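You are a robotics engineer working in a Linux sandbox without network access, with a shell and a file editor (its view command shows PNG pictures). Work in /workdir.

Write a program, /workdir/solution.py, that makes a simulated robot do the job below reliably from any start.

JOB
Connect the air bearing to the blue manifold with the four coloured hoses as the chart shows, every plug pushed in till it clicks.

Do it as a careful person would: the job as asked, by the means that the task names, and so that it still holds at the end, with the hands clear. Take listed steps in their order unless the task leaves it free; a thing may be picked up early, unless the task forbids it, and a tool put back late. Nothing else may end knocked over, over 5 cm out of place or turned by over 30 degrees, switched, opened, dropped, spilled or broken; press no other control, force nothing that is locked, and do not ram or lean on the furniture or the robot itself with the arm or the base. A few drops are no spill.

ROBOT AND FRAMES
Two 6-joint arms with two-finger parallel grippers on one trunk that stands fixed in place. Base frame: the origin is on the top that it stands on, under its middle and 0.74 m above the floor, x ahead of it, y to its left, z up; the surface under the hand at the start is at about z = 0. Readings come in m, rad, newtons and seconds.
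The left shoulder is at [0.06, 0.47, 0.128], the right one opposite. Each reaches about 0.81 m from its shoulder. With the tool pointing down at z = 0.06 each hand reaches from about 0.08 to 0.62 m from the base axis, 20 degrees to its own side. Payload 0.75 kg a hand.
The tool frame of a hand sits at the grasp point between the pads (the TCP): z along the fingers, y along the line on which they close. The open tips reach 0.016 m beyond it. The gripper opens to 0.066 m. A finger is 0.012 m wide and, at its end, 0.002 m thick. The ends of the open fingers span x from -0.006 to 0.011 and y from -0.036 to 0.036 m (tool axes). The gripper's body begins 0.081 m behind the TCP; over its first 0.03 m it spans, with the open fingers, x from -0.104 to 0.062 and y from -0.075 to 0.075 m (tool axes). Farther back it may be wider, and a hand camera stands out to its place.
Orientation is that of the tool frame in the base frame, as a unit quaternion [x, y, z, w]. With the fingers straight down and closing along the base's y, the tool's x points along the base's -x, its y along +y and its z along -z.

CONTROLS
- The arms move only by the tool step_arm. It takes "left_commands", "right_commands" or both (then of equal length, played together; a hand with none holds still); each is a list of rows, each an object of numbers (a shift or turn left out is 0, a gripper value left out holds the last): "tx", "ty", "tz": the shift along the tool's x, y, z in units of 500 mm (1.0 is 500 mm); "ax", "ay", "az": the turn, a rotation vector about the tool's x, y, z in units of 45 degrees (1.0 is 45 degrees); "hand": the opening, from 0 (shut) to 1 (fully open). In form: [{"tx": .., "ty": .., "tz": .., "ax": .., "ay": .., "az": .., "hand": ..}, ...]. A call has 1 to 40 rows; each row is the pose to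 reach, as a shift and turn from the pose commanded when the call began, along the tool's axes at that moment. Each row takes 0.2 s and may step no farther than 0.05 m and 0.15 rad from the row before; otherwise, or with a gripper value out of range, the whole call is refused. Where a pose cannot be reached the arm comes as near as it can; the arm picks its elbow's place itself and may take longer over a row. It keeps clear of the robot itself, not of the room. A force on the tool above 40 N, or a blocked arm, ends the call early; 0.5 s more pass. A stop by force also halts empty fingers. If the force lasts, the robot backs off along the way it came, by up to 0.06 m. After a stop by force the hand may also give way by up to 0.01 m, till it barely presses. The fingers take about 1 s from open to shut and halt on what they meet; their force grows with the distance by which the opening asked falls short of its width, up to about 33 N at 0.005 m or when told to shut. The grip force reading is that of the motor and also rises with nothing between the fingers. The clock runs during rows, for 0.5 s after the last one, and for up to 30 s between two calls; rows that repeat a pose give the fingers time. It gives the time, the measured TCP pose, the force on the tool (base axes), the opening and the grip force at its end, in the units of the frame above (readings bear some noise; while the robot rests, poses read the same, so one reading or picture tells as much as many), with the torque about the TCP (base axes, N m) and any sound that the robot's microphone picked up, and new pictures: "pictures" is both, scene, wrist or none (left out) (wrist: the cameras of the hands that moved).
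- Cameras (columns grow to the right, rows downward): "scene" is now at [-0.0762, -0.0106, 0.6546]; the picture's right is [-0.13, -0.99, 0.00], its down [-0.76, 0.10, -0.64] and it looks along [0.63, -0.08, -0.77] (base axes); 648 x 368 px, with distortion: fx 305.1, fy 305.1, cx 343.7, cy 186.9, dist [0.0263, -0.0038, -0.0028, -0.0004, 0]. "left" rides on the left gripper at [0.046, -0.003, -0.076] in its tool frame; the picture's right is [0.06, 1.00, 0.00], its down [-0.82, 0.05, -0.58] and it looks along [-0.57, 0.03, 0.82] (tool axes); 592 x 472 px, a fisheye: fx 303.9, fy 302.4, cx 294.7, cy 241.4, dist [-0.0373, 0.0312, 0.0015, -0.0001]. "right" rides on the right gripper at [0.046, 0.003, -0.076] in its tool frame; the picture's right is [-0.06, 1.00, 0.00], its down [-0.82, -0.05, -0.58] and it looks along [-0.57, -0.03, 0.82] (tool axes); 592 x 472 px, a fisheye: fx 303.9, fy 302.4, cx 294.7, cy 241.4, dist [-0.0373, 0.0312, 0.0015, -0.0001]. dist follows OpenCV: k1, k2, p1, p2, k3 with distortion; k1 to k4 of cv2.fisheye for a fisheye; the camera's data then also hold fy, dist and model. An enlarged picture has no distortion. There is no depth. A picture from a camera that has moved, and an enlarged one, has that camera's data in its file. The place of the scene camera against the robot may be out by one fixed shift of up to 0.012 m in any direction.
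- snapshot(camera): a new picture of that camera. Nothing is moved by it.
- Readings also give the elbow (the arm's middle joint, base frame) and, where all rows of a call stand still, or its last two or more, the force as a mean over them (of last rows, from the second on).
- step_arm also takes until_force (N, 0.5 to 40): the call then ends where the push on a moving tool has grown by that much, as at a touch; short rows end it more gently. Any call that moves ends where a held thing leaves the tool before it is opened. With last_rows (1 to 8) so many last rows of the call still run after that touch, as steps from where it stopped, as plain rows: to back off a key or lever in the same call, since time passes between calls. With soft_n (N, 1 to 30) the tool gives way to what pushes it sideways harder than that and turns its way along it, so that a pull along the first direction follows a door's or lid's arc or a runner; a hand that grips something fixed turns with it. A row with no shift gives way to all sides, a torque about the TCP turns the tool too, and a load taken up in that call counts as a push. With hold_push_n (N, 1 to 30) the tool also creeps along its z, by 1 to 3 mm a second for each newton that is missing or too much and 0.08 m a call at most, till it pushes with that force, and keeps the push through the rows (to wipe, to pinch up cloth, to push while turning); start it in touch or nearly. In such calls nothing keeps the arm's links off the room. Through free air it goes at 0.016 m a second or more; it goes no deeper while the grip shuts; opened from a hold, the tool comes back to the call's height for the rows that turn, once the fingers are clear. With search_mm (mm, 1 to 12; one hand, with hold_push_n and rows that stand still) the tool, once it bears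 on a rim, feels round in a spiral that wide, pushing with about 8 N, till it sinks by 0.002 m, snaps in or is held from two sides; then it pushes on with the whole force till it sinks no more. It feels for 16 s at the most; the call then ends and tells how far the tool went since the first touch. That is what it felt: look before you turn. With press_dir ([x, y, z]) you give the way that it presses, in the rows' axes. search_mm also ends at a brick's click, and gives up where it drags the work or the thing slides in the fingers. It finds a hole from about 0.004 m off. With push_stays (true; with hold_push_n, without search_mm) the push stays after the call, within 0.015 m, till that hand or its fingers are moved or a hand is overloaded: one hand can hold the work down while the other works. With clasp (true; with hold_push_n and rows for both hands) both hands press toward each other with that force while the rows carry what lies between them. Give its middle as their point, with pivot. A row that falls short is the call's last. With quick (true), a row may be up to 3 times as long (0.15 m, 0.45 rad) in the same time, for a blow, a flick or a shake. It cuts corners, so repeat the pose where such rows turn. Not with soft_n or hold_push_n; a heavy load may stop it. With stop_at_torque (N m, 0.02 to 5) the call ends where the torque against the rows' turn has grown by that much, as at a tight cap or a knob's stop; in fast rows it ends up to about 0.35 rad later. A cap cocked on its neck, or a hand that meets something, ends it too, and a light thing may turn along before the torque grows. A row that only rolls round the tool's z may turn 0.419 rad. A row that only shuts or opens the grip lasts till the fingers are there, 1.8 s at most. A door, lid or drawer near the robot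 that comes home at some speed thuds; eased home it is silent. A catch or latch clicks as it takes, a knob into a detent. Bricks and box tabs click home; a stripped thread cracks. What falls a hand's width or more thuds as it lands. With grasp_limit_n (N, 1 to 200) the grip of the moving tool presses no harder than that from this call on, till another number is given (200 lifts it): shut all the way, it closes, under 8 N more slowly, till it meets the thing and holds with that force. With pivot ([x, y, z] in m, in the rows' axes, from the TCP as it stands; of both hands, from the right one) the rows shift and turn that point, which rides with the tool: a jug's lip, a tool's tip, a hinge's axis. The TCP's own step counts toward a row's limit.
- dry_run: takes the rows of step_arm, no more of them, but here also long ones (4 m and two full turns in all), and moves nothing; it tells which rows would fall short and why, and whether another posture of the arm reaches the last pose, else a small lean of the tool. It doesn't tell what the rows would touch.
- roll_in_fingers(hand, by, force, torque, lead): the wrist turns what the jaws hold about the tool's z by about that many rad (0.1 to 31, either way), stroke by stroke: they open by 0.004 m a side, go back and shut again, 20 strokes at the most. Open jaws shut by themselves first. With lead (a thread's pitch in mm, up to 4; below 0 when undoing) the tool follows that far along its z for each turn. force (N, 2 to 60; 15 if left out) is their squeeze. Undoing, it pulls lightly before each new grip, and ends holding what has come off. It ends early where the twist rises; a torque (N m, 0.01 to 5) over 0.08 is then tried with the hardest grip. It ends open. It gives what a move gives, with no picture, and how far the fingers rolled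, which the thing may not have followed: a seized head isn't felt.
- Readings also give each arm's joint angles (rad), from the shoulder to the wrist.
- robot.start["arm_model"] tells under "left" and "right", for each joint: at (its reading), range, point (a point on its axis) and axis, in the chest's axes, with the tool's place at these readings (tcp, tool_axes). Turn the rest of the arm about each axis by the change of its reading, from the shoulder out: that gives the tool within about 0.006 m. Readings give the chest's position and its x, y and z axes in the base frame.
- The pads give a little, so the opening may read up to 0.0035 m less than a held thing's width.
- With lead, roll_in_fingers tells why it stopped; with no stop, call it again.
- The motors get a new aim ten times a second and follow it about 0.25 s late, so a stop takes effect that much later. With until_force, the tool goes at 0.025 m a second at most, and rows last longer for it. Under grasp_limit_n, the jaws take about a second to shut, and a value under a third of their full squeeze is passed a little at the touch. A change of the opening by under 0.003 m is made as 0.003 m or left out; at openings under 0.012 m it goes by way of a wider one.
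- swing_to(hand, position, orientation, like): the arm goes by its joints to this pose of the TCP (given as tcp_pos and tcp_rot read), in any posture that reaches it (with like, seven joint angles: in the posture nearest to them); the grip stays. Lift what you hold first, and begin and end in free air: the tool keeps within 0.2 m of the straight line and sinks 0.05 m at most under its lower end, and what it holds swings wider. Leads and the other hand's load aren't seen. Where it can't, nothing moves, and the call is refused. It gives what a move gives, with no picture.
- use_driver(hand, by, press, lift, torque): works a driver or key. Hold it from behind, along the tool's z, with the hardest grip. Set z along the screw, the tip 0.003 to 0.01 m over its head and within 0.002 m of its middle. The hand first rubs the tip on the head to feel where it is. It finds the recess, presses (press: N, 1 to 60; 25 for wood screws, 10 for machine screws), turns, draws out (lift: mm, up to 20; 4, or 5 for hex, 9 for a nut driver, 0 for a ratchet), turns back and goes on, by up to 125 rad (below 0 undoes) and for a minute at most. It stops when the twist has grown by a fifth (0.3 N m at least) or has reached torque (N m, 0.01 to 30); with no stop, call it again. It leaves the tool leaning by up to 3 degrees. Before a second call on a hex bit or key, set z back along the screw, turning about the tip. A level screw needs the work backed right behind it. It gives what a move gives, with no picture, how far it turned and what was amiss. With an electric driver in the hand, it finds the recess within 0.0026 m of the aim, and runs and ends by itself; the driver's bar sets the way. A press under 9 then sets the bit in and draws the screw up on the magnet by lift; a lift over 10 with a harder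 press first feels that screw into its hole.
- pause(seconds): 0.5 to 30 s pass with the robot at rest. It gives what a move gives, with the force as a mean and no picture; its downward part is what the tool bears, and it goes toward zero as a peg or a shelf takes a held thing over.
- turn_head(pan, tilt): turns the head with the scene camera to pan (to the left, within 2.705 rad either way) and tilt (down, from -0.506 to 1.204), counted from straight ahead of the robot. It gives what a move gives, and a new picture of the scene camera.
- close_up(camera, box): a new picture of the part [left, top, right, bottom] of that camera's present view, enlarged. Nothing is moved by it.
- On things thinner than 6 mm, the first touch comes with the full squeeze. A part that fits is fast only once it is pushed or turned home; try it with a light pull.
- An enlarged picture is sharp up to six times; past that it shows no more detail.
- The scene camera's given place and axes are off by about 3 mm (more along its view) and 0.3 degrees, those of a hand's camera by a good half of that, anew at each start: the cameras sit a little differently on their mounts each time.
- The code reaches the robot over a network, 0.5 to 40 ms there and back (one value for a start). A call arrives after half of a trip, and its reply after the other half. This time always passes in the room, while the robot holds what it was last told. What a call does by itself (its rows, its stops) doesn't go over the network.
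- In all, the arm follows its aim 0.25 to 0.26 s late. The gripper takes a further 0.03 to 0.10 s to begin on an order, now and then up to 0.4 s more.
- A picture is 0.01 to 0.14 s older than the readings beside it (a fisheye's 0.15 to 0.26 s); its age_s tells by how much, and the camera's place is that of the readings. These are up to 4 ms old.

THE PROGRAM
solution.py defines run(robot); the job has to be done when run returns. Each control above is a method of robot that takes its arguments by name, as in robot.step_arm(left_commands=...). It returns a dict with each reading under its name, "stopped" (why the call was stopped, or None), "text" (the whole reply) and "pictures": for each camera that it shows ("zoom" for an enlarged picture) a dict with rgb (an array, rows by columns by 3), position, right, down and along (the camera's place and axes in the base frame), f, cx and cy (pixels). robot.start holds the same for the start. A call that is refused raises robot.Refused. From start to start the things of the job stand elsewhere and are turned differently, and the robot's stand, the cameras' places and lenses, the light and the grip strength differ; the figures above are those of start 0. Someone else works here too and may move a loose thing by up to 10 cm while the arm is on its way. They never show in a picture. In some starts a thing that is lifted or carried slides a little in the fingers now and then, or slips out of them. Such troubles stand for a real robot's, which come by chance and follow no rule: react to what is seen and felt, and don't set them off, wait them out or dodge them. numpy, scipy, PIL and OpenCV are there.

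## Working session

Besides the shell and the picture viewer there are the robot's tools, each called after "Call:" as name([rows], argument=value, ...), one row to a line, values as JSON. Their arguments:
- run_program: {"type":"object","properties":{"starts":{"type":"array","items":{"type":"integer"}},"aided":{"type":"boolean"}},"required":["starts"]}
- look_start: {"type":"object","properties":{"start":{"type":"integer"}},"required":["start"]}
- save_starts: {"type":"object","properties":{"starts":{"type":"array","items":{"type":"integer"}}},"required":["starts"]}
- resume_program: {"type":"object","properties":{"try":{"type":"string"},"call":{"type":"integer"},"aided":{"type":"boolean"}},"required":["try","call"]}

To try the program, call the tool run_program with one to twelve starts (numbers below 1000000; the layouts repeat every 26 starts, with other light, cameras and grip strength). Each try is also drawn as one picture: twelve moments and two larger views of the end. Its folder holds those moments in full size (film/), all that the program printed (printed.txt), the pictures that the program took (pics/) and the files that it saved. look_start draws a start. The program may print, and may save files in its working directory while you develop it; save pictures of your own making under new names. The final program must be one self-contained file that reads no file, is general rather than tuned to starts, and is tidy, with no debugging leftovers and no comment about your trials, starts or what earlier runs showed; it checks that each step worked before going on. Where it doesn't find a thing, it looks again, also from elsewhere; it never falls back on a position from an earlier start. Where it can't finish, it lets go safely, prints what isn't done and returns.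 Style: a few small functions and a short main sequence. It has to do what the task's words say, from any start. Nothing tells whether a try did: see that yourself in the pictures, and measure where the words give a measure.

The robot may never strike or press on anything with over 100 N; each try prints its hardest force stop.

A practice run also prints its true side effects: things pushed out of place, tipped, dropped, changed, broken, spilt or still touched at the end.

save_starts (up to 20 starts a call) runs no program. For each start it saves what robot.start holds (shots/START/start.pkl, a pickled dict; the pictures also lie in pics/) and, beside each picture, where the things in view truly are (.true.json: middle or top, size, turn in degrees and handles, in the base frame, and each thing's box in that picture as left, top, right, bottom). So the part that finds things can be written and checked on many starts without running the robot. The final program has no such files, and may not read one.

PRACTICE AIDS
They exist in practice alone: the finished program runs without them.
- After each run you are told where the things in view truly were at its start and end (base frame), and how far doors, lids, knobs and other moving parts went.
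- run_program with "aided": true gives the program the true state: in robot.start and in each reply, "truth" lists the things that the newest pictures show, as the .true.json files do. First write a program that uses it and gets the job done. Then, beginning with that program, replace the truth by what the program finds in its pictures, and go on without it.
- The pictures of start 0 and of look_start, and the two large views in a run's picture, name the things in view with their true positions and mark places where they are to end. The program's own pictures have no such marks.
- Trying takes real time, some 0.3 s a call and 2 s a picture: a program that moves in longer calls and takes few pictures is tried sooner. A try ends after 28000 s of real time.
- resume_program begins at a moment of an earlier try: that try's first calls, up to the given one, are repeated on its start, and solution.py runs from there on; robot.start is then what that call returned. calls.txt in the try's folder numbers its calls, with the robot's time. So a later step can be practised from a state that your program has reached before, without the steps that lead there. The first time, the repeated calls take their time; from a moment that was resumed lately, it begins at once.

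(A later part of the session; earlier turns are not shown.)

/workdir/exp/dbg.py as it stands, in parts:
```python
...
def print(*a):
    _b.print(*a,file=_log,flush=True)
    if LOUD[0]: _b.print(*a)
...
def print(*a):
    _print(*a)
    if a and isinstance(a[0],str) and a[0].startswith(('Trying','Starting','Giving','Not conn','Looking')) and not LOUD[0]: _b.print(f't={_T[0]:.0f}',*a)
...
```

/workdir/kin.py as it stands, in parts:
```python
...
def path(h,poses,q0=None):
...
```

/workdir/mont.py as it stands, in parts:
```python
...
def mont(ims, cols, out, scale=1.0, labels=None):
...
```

Call:
run_program(starts=[2,3,4,6,0,1,5,7])

```text
start 2: the program ran to its end; ended at 787 s after 873 calls; force stops 5, the hardest at 41 N; side effects: ab green a is still touched; ab green b is still touched; picture: runs/028_start2/film.png
truly, at the start (base frame, m): blue test hose middle [0.482, 0.216, 0.004]; blue hose plug middle [0.439, 0.129, 0.008], turned 160.0 degrees; blue hose plug middle [0.503, 0.121, 0.008], turned 172.0 degrees; yellow test hose middle [0.29, -0.441, 0.004]; yellow hose plug middle [0.221, -0.373, 0.008], turned -157.0 degrees; yellow hose plug middle [0.279, -0.345, 0.008], turned 31.0 degrees; red test hose middle [0.25, 0.221, 0.004]; red hose plug middle [0.234, 0.126, 0.008], turned 10.0 degrees; red hose plug middle [0.297, 0.136, 0.008], turned -172.0 degrees; green test hose middle [0.376, -0.436, 0.004]; green hose plug middle [0.352, -0.342, 0.008], turned 171.0 degrees; green hose plug middle [0.416, -0.347, 0.008], turned 168.0 degrees; hose chart middle [0.64, -0.221, 0.133], turned -89.0 degrees
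truly, at the end (base frame, m): blue test hose middle [0.412, -0.079, 0.133]; blue hose plug middle [0.391, -0.135, 0.046], turned 39.0 degrees; blue hose plug middle [0.433, -0.015, 0.046], turned 46.0 degrees; yellow test hose middle [0.386, -0.089, 0.089]; yellow hose plug middle [0.307, -0.135, 0.046], turned 36.0 degrees; yellow hose plug middle [0.391, -0.015, 0.046], turned 33.0 degrees; red test hose middle [0.189, -0.169, 0.006]; red hose plug middle [0.16, -0.235, 0.009], turned -83.0 degrees; red hose plug middle [0.148, -0.218, 0.014], turned -112.0 degrees; green test hose middle [0.334, -0.068, 0.157]; green hose plug middle [0.346, -0.141, 0.093], turned 27.0 degrees; green hose plug middle [0.307, -0.013, 0.053], turned 32.0 degrees; hose chart middle [0.64, -0.221, 0.133], turned -89.0 degrees
 red hose does not go in.
t=141 Trying again: the red plug is not where it was expected.
t=156 Trying again: the red plug is not where it was expected.
t=158 Trying again: the red plug is not where it was expected.
t=160 Trying again: the red plug is not where it was expected.
t=163 Trying again: the red plug is not where it was expected.
t=165 Trying again: the red plug is not where it was expected.
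t=165 Starting over: the red hose does not go in.
t=212 Trying again: the red plug is not where it was expected.
t=214 Trying again: the red plug is not where it was expected.
t=216 Trying again: the red plug is not where it was expected.
t=219 Trying again: the red plug is not where it was expected.
t=221 Trying again: the red plug is not where it was expected.
t=223 Trying again: the red plug is not where it was expected.
t=223 Starting over: the red hose does not go in.
t=244 Starting over: a move was stopped (stopped in row 3 (left hand): the force on the tool passed its limit at 41 N (the readings are from after the stop); the commanded pose is now the measured one).
t=278 Trying again: the fingers missed the red plug.
t=284 Trying again: the red plug is not where it was expected.
t=289 Trying again: the red plug is not where it was expected.
t=315 Trying again: the fingers missed the red plug.
t=327 Trying again: the fingers missed the red plug.
t=339 Trying again: the fingers missed the red plug.
t=339 Starting over: the red hose does not go in.
t=536 Trying again: the blue plug does not enter its socket.
t=575 Trying again: a move was stopped (stopped in row 8 (right hand): the force on the tool passed its limit at 40 N (the readings are from after the stop); the commanded pose is now the measured one).
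t=577 Starting over: a move was stopped (stopped in row 6 (left hand): the force on the tool passed its limit at 40 N (the readings are from after the stop); the commanded pose is now the measured one).
t=697 Starting over: the red plug is not where it was expected.
t=784 Trying again: the green plug does not enter its socket.
t=786 Starting over: a move was stopped (stopped in row 4 (left hand): the force on the tool passed its limit at 40 N (the readings are from after the stop); the commanded pose is now the measured one).
t=787 Giving up: a move was stopped (stopped in row 4 (left hand): the force on the tool passed its limit at 40 N (the readings are from after the stop); the commanded pose is now the measured one).
t=787 Not connected: red, green

start 3: the program ran to its end; ended at 302 s after 343 calls; force stops 2, the hardest at 40 N; side effects: ab blue a is still touched; ab blue b is still touched; ab blue a does not stay where it was left; picture: runs/028_start3/film.png
truly, at the start (base frame, m): blue test hose middle [0.378, 0.299, 0.004]; blue hose plug middle [0.334, 0.213, 0.008], turned 160.0 degrees; blue hose plug middle [0.398, 0.204, 0.008], turned 171.0 degrees; yellow test hose middle [0.287, -0.353, 0.004]; yellow hose plug middle [0.256, -0.262, 0.008], turned 177.0 degrees; yellow hose plug middle [0.32, -0.262, 0.008], turned 4.0 degrees; red test hose middle [0.182, 0.305, 0.004]; red hose plug middle [0.203, 0.21, 0.008], turned 33.0 degrees; red hose plug middle [0.257, 0.244, 0.008], turned -150.0 degrees; green test hose middle [0.416, -0.349, 0.004]; green hose plug middle [0.367, -0.266, 0.008], turned -173.0 degrees; green hose plug middle [0.43, -0.254, 0.008], turned -176.0 degrees; hose chart middle [0.58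, 0.006, 0.133], turned -85.0 degrees
truly, at the end (base frame, m): blue test hose middle [0.353, 0.022, 0.154]; blue hose plug middle [0.337, -0.045, 0.092], turned 30.0 degrees; blue hose plug middle [0.384, 0.086, 0.053], turned 46.0 degrees; yellow test hose middle [0.308, 0.024, 0.13]; yellow hose plug middle [0.257, -0.035, 0.046], turned 40.0 degrees; yellow hose plug middle [0.341, 0.085, 0.046], turned 36.0 degrees; red test hose middle [0.331, 0.019, 0.13]; red hose plug middle [0.383, -0.035, 0.046], turned 43.0 degrees; red hose plug middle [0.299, 0.085, 0.046], turned 46.0 degrees; green test hose middle [0.416, -0.349, 0.004]; green hose plug middle [0.367, -0.266, 0.008], turned -173.0 degrees; green hose plug middle [0.43, -0.254, 0.008], turned -176.0 degrees; hose chart middle [0.58, 0.006, 0.133], turned -85.0 degrees
t=34 Trying again: the red plug is not where it was expected.
t=240 Trying again: the blue plug is not where it was expected.
t=243 Trying again: the blue plug is not where it was expected.
t=300 Trying again: the blue plug does not enter its socket.
t=301 Starting over: a move was stopped (stopped in row 4 (left hand): the force on the tool passed its limit at 40 N (the readings are from after the stop); the commanded pose is now the measured one).
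t=302 Giving up: a move was stopped (stopped in row 4 (left hand): the force on the tool passed its limit at 40 N (the readings are from after the stop); the commanded pose is now the measured one).
t=302 Not connected: blue, green

start 4: the program ran to its end; ended at 389 s after 460 calls; force stops 2, the hardest at 44 N; side effects: ab blue a is still touched; ab blue b is still touched; picture: runs/028_start4/film.png
truly, at the start (base frame, m): blue test hose middle [0.457, 0.324, 0.004]; blue hose plug middle [0.436, 0.23, 0.008], turned 174.0 degrees; blue hose plug middle [0.5, 0.237, 0.008], turned -175.0 degrees; yellow test hose middle [0.278, -0.213, 0.004]; yellow hose plug middle [0.199, -0.157, 0.008], turned -148.0 degrees; yellow hose plug middle [0.25, -0.12, 0.008], turned 8.0 degrees; red test hose middle [0.234, 0.327, 0.004]; red hose plug middle [0.161, 0.265, 0.008], turned -30.0 degrees; red hose plug middle [0.216, 0.232, 0.008], turned 148.0 degrees; green test hose middle [0.499, -0.292, 0.004]; green hose plug middle [0.424, -0.231, 0.008], turned -152.0 degrees; green hose plug middle [0.478, -0.198, 0.008], turned -155.0 degrees; hose chart middle [0.65, 0.021, 0.133], turned -86.0 degrees
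truly, at the end (base frame, m): blue test hose middle [0.403, 0.071, 0.139]; blue hose plug middle [0.39, 0.012, 0.054], turned 40.0 degrees; blue hose plug middle [0.433, 0.136, 0.053], turned 49.0 degrees; yellow test hose middle [0.362, 0.073, 0.129]; yellow hose plug middle [0.307, 0.015, 0.046], turned 41.0 degrees; yellow hose plug middle [0.391, 0.135, 0.046], turned 28.0 degrees; red test hose middle [0.391, 0.071, 0.131]; red hose plug middle [0.433, 0.015, 0.046], turned 18.0 degrees; red hose plug middle [0.349, 0.135, 0.046], turned 24.0 degrees; green test hose middle [0.499, -0.292, 0.004]; green hose plug middle [0.424, -0.231, 0.008], turned -152.0 degrees; green hose plug middle [0.478, -0.198, 0.008], turned -155.0 degrees; hose chart middle [0.65, 0.021, 0.133], turned -86.0 degrees
t=31 Trying again: the red plug is not where it was expected.
t=34 Trying again: the red plug is not where it was expected.
t=37 Trying again: the red plug is not where it was expected.
t=39 Trying again: the red plug is not where it was expected.
t=41 Trying again: the red plug is not where it was expected.
t=56 Trying again: the red plug is not where it was expected.
t=56 Starting over: the red hose does not go in.
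t=387 Trying again: the blue plug does not enter its socket.
t=388 Starting over: a move was stopped (stopped in row 4 (left hand): the force on the tool passed its limit at 44 N (the readings are from after the stop); the commanded pose is now the measured one).
t=389 Giving up: a move was stopped (stopped in row 4 (left hand): the force on the tool passed its limit at 40 N (the readings are from after the stop); the commanded pose is now the measured one).
t=389 Not connected: blue, green

start 6: the program ran to its end; ended at 298 s after 340 calls; force stops 2, the hardest at 40 N; side effects: ab blue a is still touched; ab blue b is still touched; picture: runs/028_start6/film.png
truly, at the start (base frame, m): blue test hose middle [0.324, 0.336, 0.004]; blue hose plug middle [0.33, 0.239, 0.008], turned -170.0 degrees; blue hose plug middle [0.389, 0.264, 0.008], turned -158.0 degrees; yellow test hose middle [0.123, -0.248, 0.004]; yellow hose plug middle [0.129, -0.152, 0.008], turned 154.0 degrees; yellow hose plug middle [0.189, -0.176, 0.008], turned -19.0 degrees; red test hose middle [0.133, 0.291, 0.004]; red hose plug middle [0.137, 0.194, 0.008], turned 22.0 degrees; red hose plug middle [0.196, 0.218, 0.008], turned -160.0 degrees; green test hose middle [0.435, -0.363, 0.004]; green hose plug middle [0.422, -0.267, 0.008], turned 165.0 degrees; green hose plug middle [0.485, -0.28, 0.008], turned 162.0 degrees; hose chart middle [0.568, 0.005, 0.133], turned -83.0 degrees
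truly, at the end (base frame, m): blue test hose middle [0.352, 0.024, 0.138]; blue hose plug middle [0.341, -0.038, 0.054], turned 38.0 degrees; blue hose plug middle [0.384, 0.086, 0.053], turned 41.0 degrees; yellow test hose middle [0.29, 0.031, 0.13]; yellow hose plug middle [0.341, 0.085, 0.046], turned 132.0 degrees; yellow hose plug middle [0.257, -0.035, 0.046], turned 119.0 degrees; red test hose middle [0.332, 0.021, 0.131]; red hose plug middle [0.383, -0.035, 0.046], turned 41.0 degrees; red hose plug middle [0.299, 0.085, 0.046], turned 41.0 degrees; green test hose middle [0.435, -0.363, 0.004]; green hose plug middle [0.422, -0.267, 0.008], turned 165.0 degrees; hose chart middle [0.568, 0.005, 0.133], turned -83.0 degrees
t=295 Trying again: the blue plug does not enter its socket.
t=296 Starting over: a move was stopped (stopped in row 4 (right hand): the force on the tool passed its limit at 40 N (the readings are from after the stop); the commanded pose is now the measured one).
t=298 Giving up: a move was stopped (stopped in row 4 (right hand): the force on the tool passed its limit at 40 N (the readings are from after the stop); the commanded pose is now the measured one).
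t=298 Not connected: blue, green

start 0: the program ran to its end; ended at 536 s after 602 calls; force stops 1, the hardest at 50 N; side effects: none; picture: runs/028_start0/film.png
truly, at the start (base frame, m): blue test hose middle [0.381, 0.255, 0.006]; blue hose plug middle [0.427, 0.173, 0.008], turned 36.0 degrees; blue hose plug middle [0.459, 0.204, 0.008], turned 37.0 degrees; yellow test hose middle [0.245, -0.347, 0.004]; yellow hose plug middle [0.189, -0.268, 0.008], turned -167.0 degrees; yellow hose plug middle [0.251, -0.25, 0.008], turned 20.0 degrees; red test hose middle [0.312, 0.272, 0.006]; red hose plug middle [0.251, 0.196, 0.008], turned 161.0 degrees; red hose plug middle [0.317, 0.174, 0.008], turned 164.0 degrees; green test hose middle [0.389, -0.305, 0.004]; green hose plug middle [0.372, -0.209, 0.008], turned 161.0 degrees; green hose plug middle [0.436, -0.22, 0.008], turned 163.0 degrees; hose chart middle [0.617, -0.01, 0.133], turned -88.0 degrees
truly, at the end (base frame, m): blue test hose middle [0.356, 0.026, 0.132]; blue hose plug middle [0.383, 0.085, 0.046], turned -149.0 degrees; blue hose plug middle [0.341, -0.035, 0.046], turned -147.0 degrees; yellow test hose middle [0.31, 0.024, 0.13]; yellow hose plug middle [0.257, -0.035, 0.046], turned 39.0 degrees; yellow hose plug middle [0.341, 0.085, 0.046], turned 35.0 degrees; red test hose middle [0.326, 0.021, 0.129]; red hose plug middle [0.383, -0.035, 0.046], turned 35.0 degrees; red hose plug middle [0.299, 0.085, 0.046], turned 39.0 degrees; green test hose middle [0.287, 0.024, 0.133]; green hose plug middle [0.299, -0.035, 0.046], turned 43.0 degrees; green hose plug middle [0.257, 0.085, 0.046], turned 29.0 degrees
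t=118 Starting over: the fingers missed the yellow plug.
t=257 Trying again: the blue plug is not where it was expected.
t=259 Trying again: the blue plug is not where it was expected.
t=261 Trying again: the blue plug is not where it was expected.
t=263 Trying again: the blue plug is not where it was expected.
t=266 Trying again: the blue plug is not where it was expected.
t=268 Trying again: the blue plug is not where it was expected.
t=268 Starting over: the blue hose does not go in.
t=301 Trying again: the blue plug is not where it was expected.
t=303 Trying again: the blue plug is not where it was expected.
t=305 Trying again: the blue plug is not where it was expected.
t=308 Trying again: the blue plug is not where it was expected.
t=310 Trying again: the blue plug is not where it was expected.
t=312 Trying again: the blue plug is not where it was expected.
t=312 Starting over: the blue hose does not go in.

start 1: the program ran to its end; ended at 311 s after 351 calls; force stops 2, the hardest at 40 N; side effects: ab blue a is still touched; ab blue b is still touched; picture: runs/028_start1/film.png
truly, at the start (base frame, m): blue test hose middle [0.467, 0.248, 0.004]; blue hose plug middle [0.402, 0.181, 0.008], turned 146.0 degrees; blue hose plug middle [0.457, 0.15, 0.008], turned 150.0 degrees; yellow test hose middle [0.288, -0.36, 0.004]; yellow hose plug middle [0.292, -0.263, 0.008], turned 155.0 degrees; yellow hose plug middle [0.351, -0.287, 0.008], turned -17.0 degrees; red test hose middle [0.151, 0.172, 0.004]; red hose plug middle [0.15, 0.076, 0.008], turned 19.0 degrees; red hose plug middle [0.21, 0.096, 0.008], turned -163.0 degrees; green test hose middle [0.476, -0.362, 0.004]; green hose plug middle [0.45, -0.268, 0.008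], turned 172.0 degrees; green hose plug middle [0.514, -0.273, 0.008], turned 169.0 degrees; hose chart middle [0.635, 0.073, 0.133], turned -80.0 degrees
truly, at the end (base frame, m): blue test hose middle [0.425, 0.022, 0.139]; blue hose plug middle [0.432, 0.085, 0.052], turned 155.0 degrees; blue hose plug middle [0.392, -0.037, 0.054], turned 151.0 degrees; yellow test hose middle [0.34, 0.032, 0.13]; yellow hose plug middle [0.391, 0.085, 0.046], turned 123.0 degrees; yellow hose plug middle [0.307, -0.035, 0.046], turned 121.0 degrees; red test hose middle [0.401, 0.027, 0.13]; red hose plug middle [0.349, 0.085, 0.046], turned 143.0 degrees; red hose plug middle [0.433, -0.035, 0.046], turned 137.0 degrees; green test hose middle [0.476, -0.362, 0.004]; green hose plug middle [0.45, -0.268, 0.008], turned 172.0 degrees; green hose plug middle [0.514, -0.273, 0.008], turned 169.0 degrees; hose chart middle [0.635, 0.073, 0.133], turned -80.0 degrees
t=169 Trying again: the fingers missed the yellow plug.
t=309 Trying again: the blue plug does not enter its socket.
t=310 Starting over: a move was stopped (stopped in row 4 (right hand): the force on the tool passed its limit at 40 N (the readings are from after the stop); the commanded pose is now the measured one).
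t=311 Giving up: a move was stopped (stopped in row 4 (right hand): the force on the tool passed its limit at 40 N (the readings are from after the stop); the commanded pose is now the measured one).
t=311 Not connected: blue, green

start 5: the program ran to its end; ended at 440 s after 487 calls; force stops 0; side effects: none; picture: runs/028_start5/film.png
truly, at the start (base frame, m): blue test hose middle [0.416, 0.281, 0.004]; blue hose plug middle [0.361, 0.2, 0.008], turned 153.0 degrees; blue hose plug middle [0.423, 0.184, 0.008], turned 164.0 degrees; yellow test hose middle [0.21, -0.396, 0.004]; yellow hose plug middle [0.162, -0.312, 0.008], turned -172.0 degrees; yellow hose plug middle [0.224, -0.3, 0.008], turned 11.0 degrees; red test hose middle [0.145, 0.292, 0.004]; red hose plug middle [0.09, 0.213, 0.008], turned -15.0 degrees; red hose plug middle [0.152, 0.196, 0.008], turned 163.0 degrees; green test hose middle [0.272, -0.318, 0.004]; green hose plug middle [0.287, -0.22, 0.008], turned 144.0 degrees; green hose plug middle [0.34, -0.255, 0.008], turned 140.0 degrees; hose chart middle [0.522, -0.088, 0.133], turned -93.0 degrees
truly, at the end (base frame, m): blue test hose middle [0.324, 0.019, 0.132]; blue hose plug middle [0.333, 0.085, 0.046], turned 138.0 degrees; blue hose plug middle [0.291, -0.035, 0.046], turned 137.0 degrees; yellow test hose middle [0.257, 0.025, 0.13]; yellow hose plug middle [0.207, -0.035, 0.046], turned 37.0 degrees; yellow hose plug middle [0.291, 0.085, 0.046], turned 34.0 degrees; red test hose middle [0.282, 0.019, 0.13]; red hose plug middle [0.333, -0.035, 0.046], turned 45.0 degrees; red hose plug middle [0.249, 0.085, 0.046], turned 50.0 degrees; green test hose middle [0.212, 0.018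, 0.13]; green hose plug middle [0.207, 0.085, 0.046], turned 137.0 degrees; green hose plug middle [0.249, -0.035, 0.046], turned 135.0 degrees
t=367 Trying again: the green plug does not enter its socket.

start 7: the program ran to its end; ended at 400 s after 457 calls; force stops 0; side effects: none; picture: runs/028_start7/film.png
truly, at the start (base frame, m): blue test hose middle [0.418, 0.206, 0.004]; blue hose plug middle [0.354, 0.134, 0.008], turned 145.0 degrees; blue hose plug middle [0.413, 0.109, 0.008], turned 156.0 degrees; yellow test hose middle [0.248, -0.509, 0.004]; yellow hose plug middle [0.23, -0.414, 0.008], turned 168.0 degrees; yellow hose plug middle [0.293, -0.424, 0.008], turned -4.0 degrees; red test hose middle [0.178, 0.14, 0.004]; red hose plug middle [0.105, 0.077, 0.008], turned -29.0 degrees; red hose plug middle [0.16, 0.045, 0.008], turned 149.0 degrees; green test hose middle [0.447, -0.39, 0.004]; green hose plug middle [0.4, -0.306, 0.008], turned 161.0 degrees; green hose plug middle [0.463, -0.294, 0.008], turned -177.0 degrees; hose chart middle [0.608, -0.078, 0.133], turned -91.0 degrees
truly, at the end (base frame, m): blue test hose middle [0.35, -0.074, 0.132]; blue hose plug middle [0.341, -0.135, 0.046], turned 39.0 degrees; blue hose plug middle [0.383, -0.015, 0.046], turned 46.0 degrees; yellow test hose middle [0.29, -0.07, 0.13]; yellow hose plug middle [0.341, -0.015, 0.046], turned 138.0 degrees; yellow hose plug middle [0.257, -0.135, 0.046], turned 133.0 degrees; red test hose middle [0.375, -0.062, 0.103]; red hose plug middle [0.299, -0.015, 0.046], turned 141.0 degrees; red hose plug middle [0.383, -0.135, 0.046], turned 140.0 degrees; green test hose middle [0.29, -0.071, 0.132]; green hose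 plug middle [0.299, -0.135, 0.046], turned 40.0 degrees; green hose plug middle [0.257, -0.015, 0.046], turned 33.0 degrees
```

```bash
cd /workdir && cat > pic.py <<'E'
import glob,re,sys,os,cv2,numpy as np,json
def calls(d): return [(int(l.split()[0]),float(l.split()[1]),l.split()[3]) for l in open(f'runs/{d}/calls.txt') if l[0].isdigit()]
def pics(d):
    "pictures with sim time"
    c=[x for x in calls(d) if x[2] in('snapshot','close_up','turn_head')]
    f=[x for x in sorted(glob.glob(f'runs/{d}/pics/*.png'),key=lambda x:int(os.path.basename(x).split('_')[0])) if not os.path.basename(x).startswith('000')]
    assert len(c)==len(f),(len(c),len(f))
    return [(a[1],b) for a,b in zip(c,f)]
def before(d,t,k=1,kind=''):
    return [f for tt,f in pics(d) if tt<=t+0.5 and re.search(kind,f)][-k:]
def show(fs,cols,scale,gain=1.4,out='tmp/m.png'):
    from mont import mont
    mont([np.clip(cv2.imread(f)*gain,0,255).astype(np.uint8) for f in fs],cols,out,scale,[f.split('/')[1][4:]+' '+f.split('/')[-1][:-4] for f in fs])
E
python3 - <<'E'
from pic import *
fs=[]
for d,ts in (('028_start2',(141,156,165)),('028_start3',(34,240)),('028_start4',(31,37,56)),('028_start0',(257,266,301,312))):
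    for t in ts: fs+=before(d,t)
print(fs); show(fs,4,0.55)
E
```

```text
['runs/028_start2/pics/174_zoom.png', 'runs/028_start2/pics/195_zoom.png', 'runs/028_start2/pics/211_left.png', 'runs/028_start3/pics/029_zoom.png', 'runs/028_start3/pics/291_zoom.png', 'runs/028_start4/pics/030_right.png', 'runs/028_start4/pics/040_zoom.png', 'runs/028_start4/pics/073_left.png', 'runs/028_start0/pics/314_zoom.png', 'runs/028_start0/pics/331_zoom.png', 'runs/028_start0/pics/363_zoom.png', 'runs/028_start0/pics/383_right.png']
```

View /workdir/tmp/m.png

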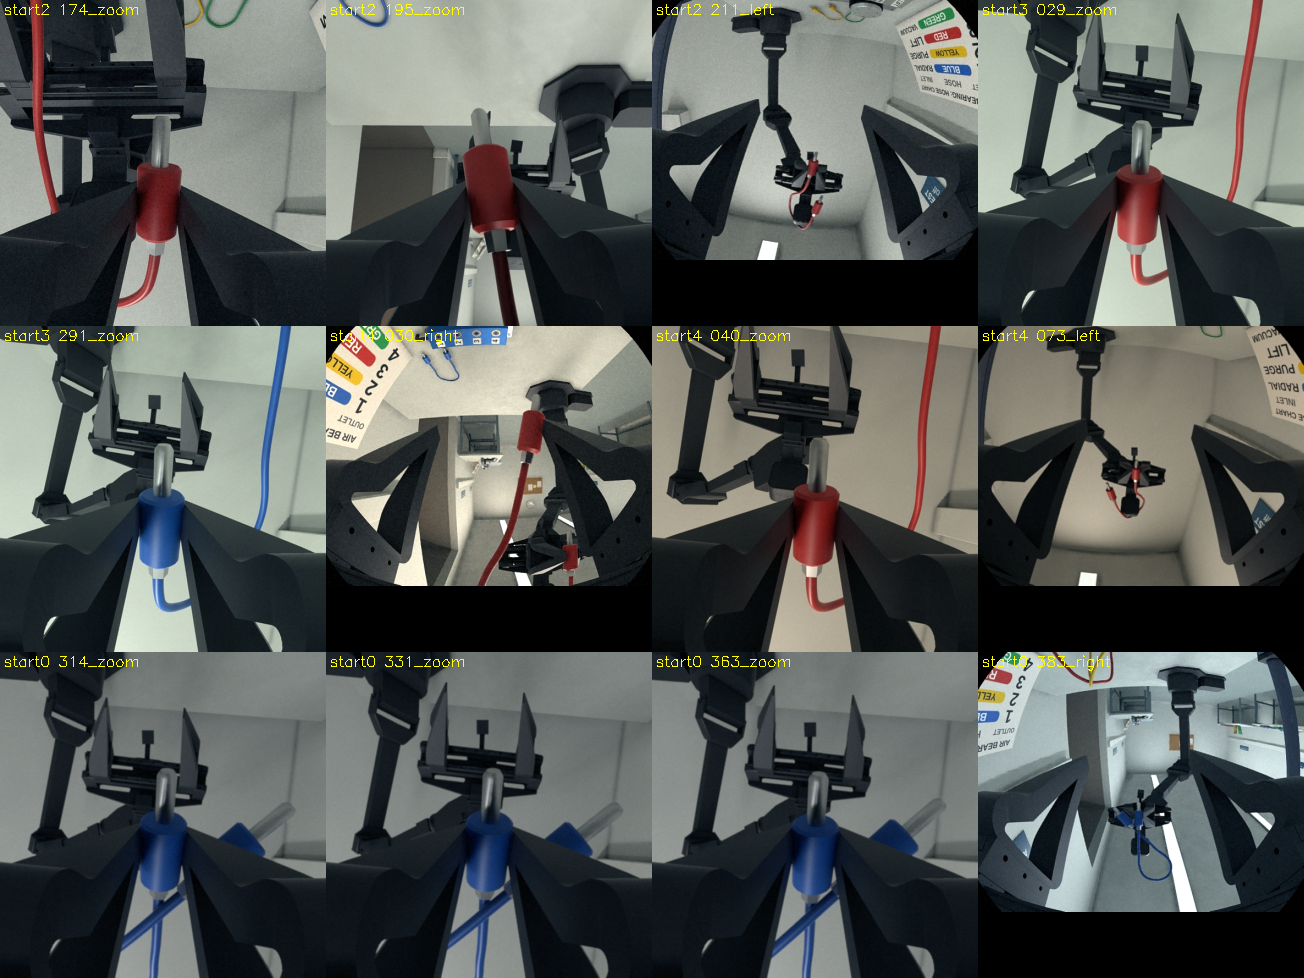

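```bash
cd /workdir && python3 - <<'E'
from pic import *
def seq(d,a,b,kind='left|right'): return [f for t,f in pics(d) if a<=t<=b and re.search(kind,f)]
fs=seq('028_start0',235,256)[:5]+before('028_start0',257,1,'right')+seq('028_start4',25,57)
print(fs); show(fs[:20],5,0.44)
E
ls runs/028_start0/film runs/028_start2/film | tr '\n' ' '; grep -A12 "===== blue" runs/028_start0/log.txt | cut -c1-130 | head -14
```

```text
['runs/028_start0/pics/296_left.png', 'runs/028_start0/pics/298_left.png', 'runs/028_start0/pics/300_left.png', 'runs/028_start0/pics/313_right.png', 'runs/028_start4/pics/028_right.png', 'runs/028_start4/pics/030_right.png', 'runs/028_start4/pics/035_right.png', 'runs/028_start4/pics/039_right.png', 'runs/028_start4/pics/043_right.png', 'runs/028_start4/pics/048_right.png', 'runs/028_start4/pics/052_right.png', 'runs/028_start4/pics/054_right.png', 'runs/028_start4/pics/057_right.png', 'runs/028_start4/pics/059_right.png', 'runs/028_start4/pics/061_right.png', 'runs/028_start4/pics/063_right.png', 'runs/028_start4/pics/073_left.png']
runs/028_start0/film: 00_0s.png 01_22s.png 02_56s.png 03_77s.png 04_100s.png 05_129s.png 06_180s.png 07_224s.png 08_280s.png 09_350s.png 10_482s.png 11_536s.png  runs/028_start2/film: 00_0s.png 01_35s.png 02_69s.png 03_95s.png 04_135s.png 05_191s.png 06_268s.png 07_372s.png 08_512s.png 09_598s.png 10_701s.png 11_787s.png ===== blue
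t=231.9 l [0.337 0.346 0.27 ] err [-1.4  3.6  0.2] 1.1° F [-7.3, 3.5, -5.4] op 0.066 q [-0.    1.7  -1.73]
t=234.8 l [0.404 0.233 0.139] err [ 1.9 -0.6  0.9] 0.4° F [-8.5, 6.2, -1.6] op 0.066 q [-0.    1.35 -2.85]
    fit_plug [0.388 0.233 0.007] [ 0.935 -0.355  0.012] q 0.60
t=236.3 l [0.393 0.231 0.072] err [ 5.  -2.4  4.8] 1.2° F [1.5, 0.0, 4.0] op 0.04 q [ 0.    1.1  -2.88]
    fit_plug [0.39  0.236 0.008] [ 0.938 -0.344  0.036] q 0.55
t=237.3 l [0.389 0.234 0.037] err [-1.2 -1.8 -0.6] 0.7° F [-0.1, -0.9, 3.7] op 0.028 q [ 0.    1.02 -2.88]
    fit_plug [0.391 0.237 0.009] [ 0.922 -0.344  0.176] q 0.62
t=238.3 l [0.391 0.237 0.037] err [-0.   0.4 -2.4] 0.3° F [3.1, -2.0, 1.4] op 0.028 q [ 0.    1.02 -2.88]
    fit_plug [0.391 0.237 0.01 ] [ 0.93  -0.344  0.128] q 0.58
t=239.6 l [0.392 0.237 0.022] err [ 0.9 -0.1  2.8] 0.1° F [1.8, -0.5, 4.3] op 0.028 q [ 0.    0.97 -2.88]
t=240.5 l [0.391 0.237 0.02 ] err [-0.1  0.4  0.1] 0.3° F [1.9, -1.1, 3.1] op 0.028 q [ 0.    0.96 -2.88]
    grip left 0.0146 32.5
--
```

View /workdir/tmp/m.png

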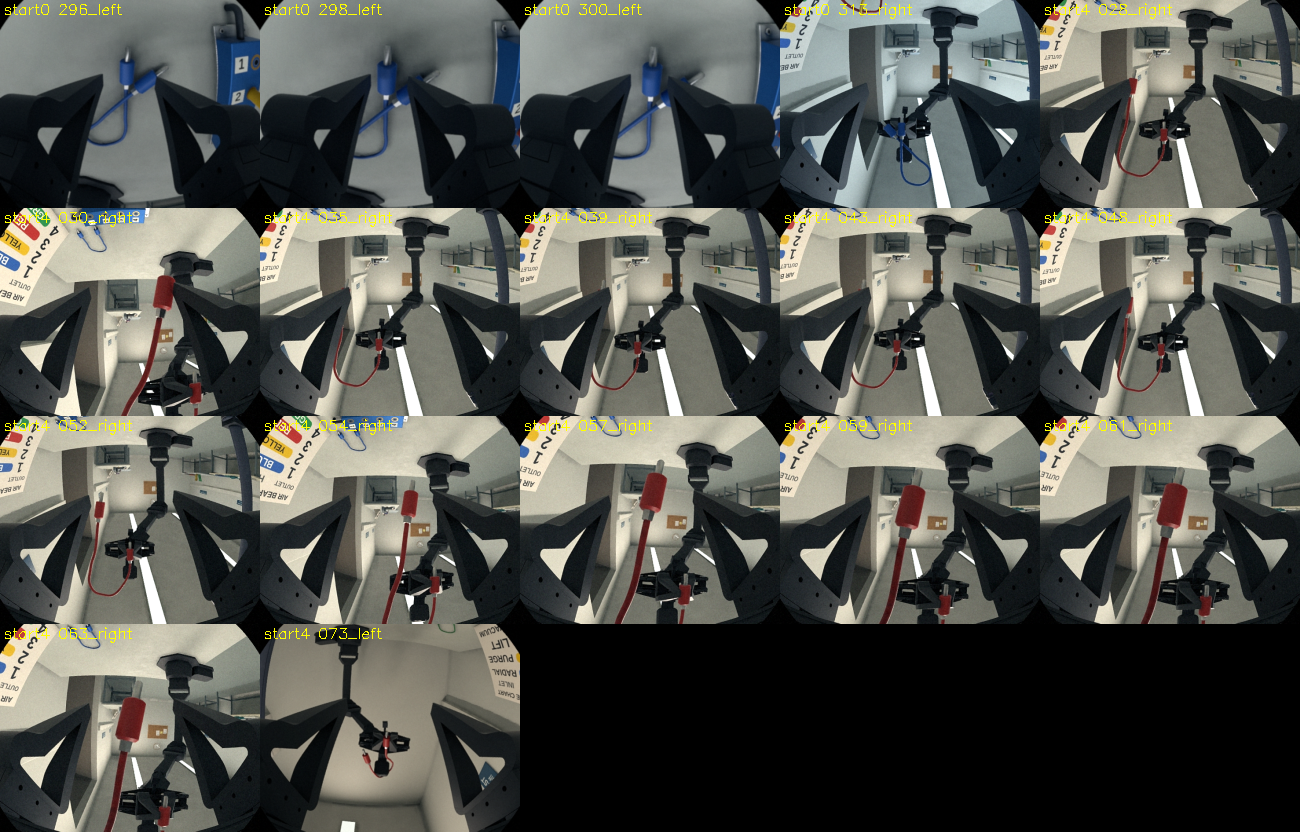

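```bash
cd /workdir && for s in 3 4 6 1; do python3 plog.py 028_start$s blue | grep "^ [lr] t" | cut -c1-400; done; python3 plog.py 028_start5 green | grep "^ [lr] t" | cut -c1-400; python3 plog.py 028_start2 blue green | grep "^ [lr] t\|stopp" | cut -c1-400
```

```text
 l t=270.6 E(1,0,2): (-3,-4,21|-2,-1|5,4) (-0,0,11|-0,0|7,3) (0,0,6|-0,-0|7,3) (-0,-1,-2|-0,-1|6,2) F5 (-0,-1,-4|-0,-1|8,2) F8 (0,-1,-5|-1,0|8,2) F8 (0,-0,-6|-0,0|7,1) F7 (0,-1,-9|0,0|6,1)
 r t=281.2 E(-2,-4,4): (-11,1,9|3,-2|6,3) (-2,-2,8|0,2|6,2) (0,-2,6|-0,-5|5,2) (-0,3,-1|-0,-0|6,2) F15 (-0,0,-0|0,-3|6,2) F15 (-0,1,-1|0,-2|6,2) F17 (-0,1,-1|0,-1|6,2) F20 (-0,1,-1|-0,0|6,2)
 l t=352.2 E(0,-4,-1): (-4,-2,18|2,0|6,3) (-4,1,6|-0,-0|6,2) (-1,0,5|-0,-1|7,2) (-0,-0,-3|0,-2|7,2) F4 (0,-1,-4|-0,-1|7,2) F6 (0,-1,-5|0,-1|7,2) F5 (0,-1,-6|0,-0|7,1) F6 (0,-1,-9|1,-1|7,1)
 r t=367.0 E(-2,-6,4): (-8,-0,7|6,-1|7,2) (-0,-4,6|0,-1|7,2) (0,0,7|-0,-2|7,4) (-1,3,-0|-0,1|7,4) F8 (-0,2,-0|0,-1|8,4) F11 (-0,2,-0|0,-2|8,4) F12 (-0,1,-0|0,-3|8,4) F9 (0,-2,-5|2,-1|8,3) F11 (0,-3,-6|1,-1|8,3) F10 (0,-5,-7|-0,0|5,3)
 l t=270.3 E(1,1,-1): (9,3,22|1,-1|7,4) (-1,-1,10|0,-0|6,3) (-2,-2,6|-0,-2|6,3) (-0,-0,-2|-0,-1|8,2) F3 (0,-1,-3|0,-1|8,2) F6 (0,-1,-4|0,-0|7,2) F7 (0,-1,-5|0,0|8,2) F10 (0,-1,-6|0,-0|8,2) F8 (0,-1,-9|0,-0|8,2)
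 r t=280.6 E(-1,2,1): (1,-2,12|1,-0|6,4) (-1,-4,8|0,-1|7,4) (-1,-0,6|-0,-0|6,4) (-0,-2,-3|-0,-3|6,3) F7 (-0,-3,-4|0,-1|6,2) F8 (-0,-3,-5|0,-1|7,2) F10 (-0,-3,-5|0,-0|7,2) F10 (-0,-3,-6|0,0|6,2) F11 (-1,-5,-8|-0,-0|5,2)
 l t=281.2 E(-2,4,-4): (-6,8,14|4,1|6,2) (-3,3,5|-0,2|6,2) (0,-2,7|-0,-1|6,2) (0,-1,-3|-0,-2|6,1) F4 (-0,-1,-6|-0,-1|7,2) F4 (-0,-2,-7|-0,-3|6,1) F6 (-1,-3,-11|-2,-1|6,1)
 r t=295.0 E(3,1,4): (10,6,24|-1,0|7,5) (1,-2,5|-0,-0|7,4) (0,-1,3|-0,-1|7,4) (0,-2,-3|-0,-3|7,3) F8 (0,-2,-3|0,-1|7,2) F8 (-0,-2,-5|0,-0|8,2) F9 (-0,-2,-5|0,0|8,2) F7 (-1,-9,-8|-0,-4|4,2)
 l t=353.8 E(2,-1,1): (1,-1,25|-1,-2|6,3) (1,2,8|-0,0|7,2) (1,1,6|0,2|7,2) (4,-2,-0|2,-3|7,2)
 l t=387.0 E(2,-1,1): (1,1,26|-1,-2|5,3) (2,0,9|-1,0|7,2) (-0,-1,6|-0,-2|6,2) (-0,-1,-3|-1,-2|6,2) F4 (-0,-1,-4|-1,-2|6,1) F6 (-0,-1,-5|-1,0|7,2) F4 (-0,-0,-8|-1,2|6,1)
 r t=403.4 E(-0,-1,1): (-8,0,17|-0,0|7,4) (-1,-2,8|-0,-1|8,2) (-1,0,6|-0,-0|8,2) (-0,0,-4|-1,0|6,1) F8 (0,-1,-5|-0,-3|8,2) F6 (0,-1,-8|0,-1|8,1)
 l t=415.4 E(0,-0,2): (-0,-0,-9|-0,2|6,1) F7 (0,-0,-11|1,0|7,1) F12 (0,-1,-11|0,-1|6,1) F17 (0,-0,-12|-0,0|6,1) F18 (-0,-0,-12|-1,1|7,1) SNAP F16 F1
 r t=423.6 E(0,-0,1): (0,-1,-9|0,-0|8,1) F9 (0,-1,-9|-0,1|7,1) F10 (0,-0,-10|-0,2|8,1) F12 (0,-0,-11|0,1|7,1) F15 (0,0,-11|0,1|7,1) SNAP F16 F-1
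 l t=509.1 E(-3,2,-0): (-5,1,7|0,2|7,2) (0,-0,10|0,0|7,4) (0,-1,7|0,-0|7,4) (0,-1,-2|-0,-2|7,2) F3 (-0,-1,-3|1,-4|8,2) F4 (-0,-1,-5|0,-0|7,2) F6 (-0,-1,-5|1,-1|7,2) F6 (-0,-1,-6|0,-1|8,2) F6 (-0,-0,-9|1,-2|7,2)
 r t=521.0 E(-3,-5,-2): (-18,-5,9|-3,-1|7,0) (-5,0,8|-1,-1|7,1) (0,2,7|0,-3|7,1) (-0,3,5|0,-2|7,0)
 l t=557.1 E(-3,2,-0): (-4,2,8|0,3|7,2) (1,-0,9|-0,0|7,3) (-1,-1,6|-0,-0|7,3) (-0,-1,-3|1,-3|7,1) F4 (-0,-1,-4|0,-0|7,2) F3 (-0,-1,-5|0,-1|7,2) F7 (-0,-1,-5|0,-1|7,2) F7 (-0,-1,-6|1,-0|7,2) F5 (-0,-2,-10|1,-3|7,2)
 r t=570.0 E(6,-2,-2): (6,0,37|-3,6|7,0) (5,16,29|3,4|4,0) (2,19,21|3,-2|4,0)
t=572.6  >> step_arm ['stopped in row 8 (right hand): the force on the tool passed its limit at 40 N (the readings are from after the stop); the commanded pose is now the measure
t=572.6 Trying again: a move was stopped (stopped in row 8 (right hand): the force on the tool passed its limit at 40 N (the readings are from after the stop); the commanded pose
t=572.6  >> step_arm ['stopped in row 6 (left hand): the force on the tool passed its limit at 40 N (the readings are from after the stop); the commanded pose is now the measured
t=572.6 Starting over: a move was stopped (stopped in row 6 (left hand): the force on the tool passed its limit at 40 N (the readings are from after the stop); the commanded pose
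 l t=638.9 E(-3,2,-0): (-7,1,5|-0,3|6,3) (-2,-1,8|-1,1|6,3) (-1,-3,9|-0,-1|6,4) (-0,-1,-2|-0,-2|8,2) F3 (-0,-1,-4|0,-2|8,2) F4 (-0,-1,-4|0,-0|8,2) F6 (-0,-1,-5|0,-1|8,2) F6 (-0,-1,-6|0,-1|8,2) F8 (-0,-1,-6|0,0|7,2) F6 (-1,-3,-10|-1,-2|8,1)
 r t=652.8 E(-5,-5,4): (-13,3,2|4,-4|7,4) (-4,-3,5|-1,1|7,2) (-0,1,7|-0,-1|8,5) (0,-0,-3|0,0|6,3) F5 (-0,-0,-4|-0,1|7,3) F8 (0,0,-5|0,1|8,3) F5 (-0,-0,-8|0,-0|7,3)
 l t=664.7 E(-3,2,0): (-0,-2,-10|-0,-4|7,2) F9 (0,-1,-10|0,-1|7,2) F12 (-0,-0,-11|0,0|7,1) F14 (-0,-1,-12|-1,2|7,2) F16 (-0,-1,-12|-0,-0|6,2) F18 (-0,-1,-12|-0,-1|6,2) SNAP F17 F0
 r t=675.0 E(-5,-5,3): (0,0,-10|0,1|8,3) F7 (0,1,-10|1,2|8,3) F9 (-0,0,-11|-0,-0|8,3) F15 (-0,1,-11|0,0|8,2) F15 (-0,0,-12|0,-0|7,3) F20 (-0,0,-12|0,-0|8,2) SNAP F19 F-0
 l t=758.6 E(-3,2,-0): (-5,3,8|-0,2|8,4) (-0,-2,10|0,-0|7,4) (0,-0,7|-0,-0|7,4) (0,-2,-2|-0,-3|7,4) F3 (-0,-2,-4|0,-2|8,4) F4 (-0,-1,-5|0,0|8,4) F8 (-0,-2,-5|-0,-1|7,3) F7 (-0,-2,-6|-1,1|8,3) F6 (-0,-1,-8|0,0|8,3)
 r t=770.0 E(-4,-6,4): (-11,0,6|4,-2|6,1) (-8,0,2|1,-2|6,1) (-2,-2,5|-1,2|7,1) (4,1,0|2,1|6,1)
t=784.1  >> step_arm ['stopped in row 4 (left hand): the force on the tool passed its limit at 40 N (the readings are from after the stop); the commanded pose is now the measured
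t=784.1 Starting over: a move was stopped (stopped in row 4 (left hand): the force on the tool passed its limit at 40 N (the readings are from after the stop); the commanded pose
t=784.1  >> step_arm ['stopped in row 4 (left hand): the force on the tool passed its limit at 40 N (the readings are from after the stop); the commanded pose is now the measured
t=784.1 Giving up: a move was stopped (stopped in row 4 (left hand): the force on the tool passed its limit at 40 N (the readings are from after the stop); the commanded pose is 
```

```bash
cd /workdir && python3 - <<'E'
from pic import *
fs=before('028_start3',286,1,'zoom')+before('028_start4',386,1,'zoom')+before('028_start1',308,1,'zoom')+before('028_start2',521,1,'right')+before('028_start2',523,1,'zoom')+before('028_start2',773,1,'zoom')
print(fs); show(fs,3,0.72,1.5)
E
```

```text
['runs/028_start3/pics/357_zoom.png', 'runs/028_start4/pics/496_zoom.png', 'runs/028_start1/pics/383_zoom.png', 'runs/028_start2/pics/624_right.png', 'runs/028_start2/pics/627_zoom.png', 'runs/028_start2/pics/912_zoom.png']
```

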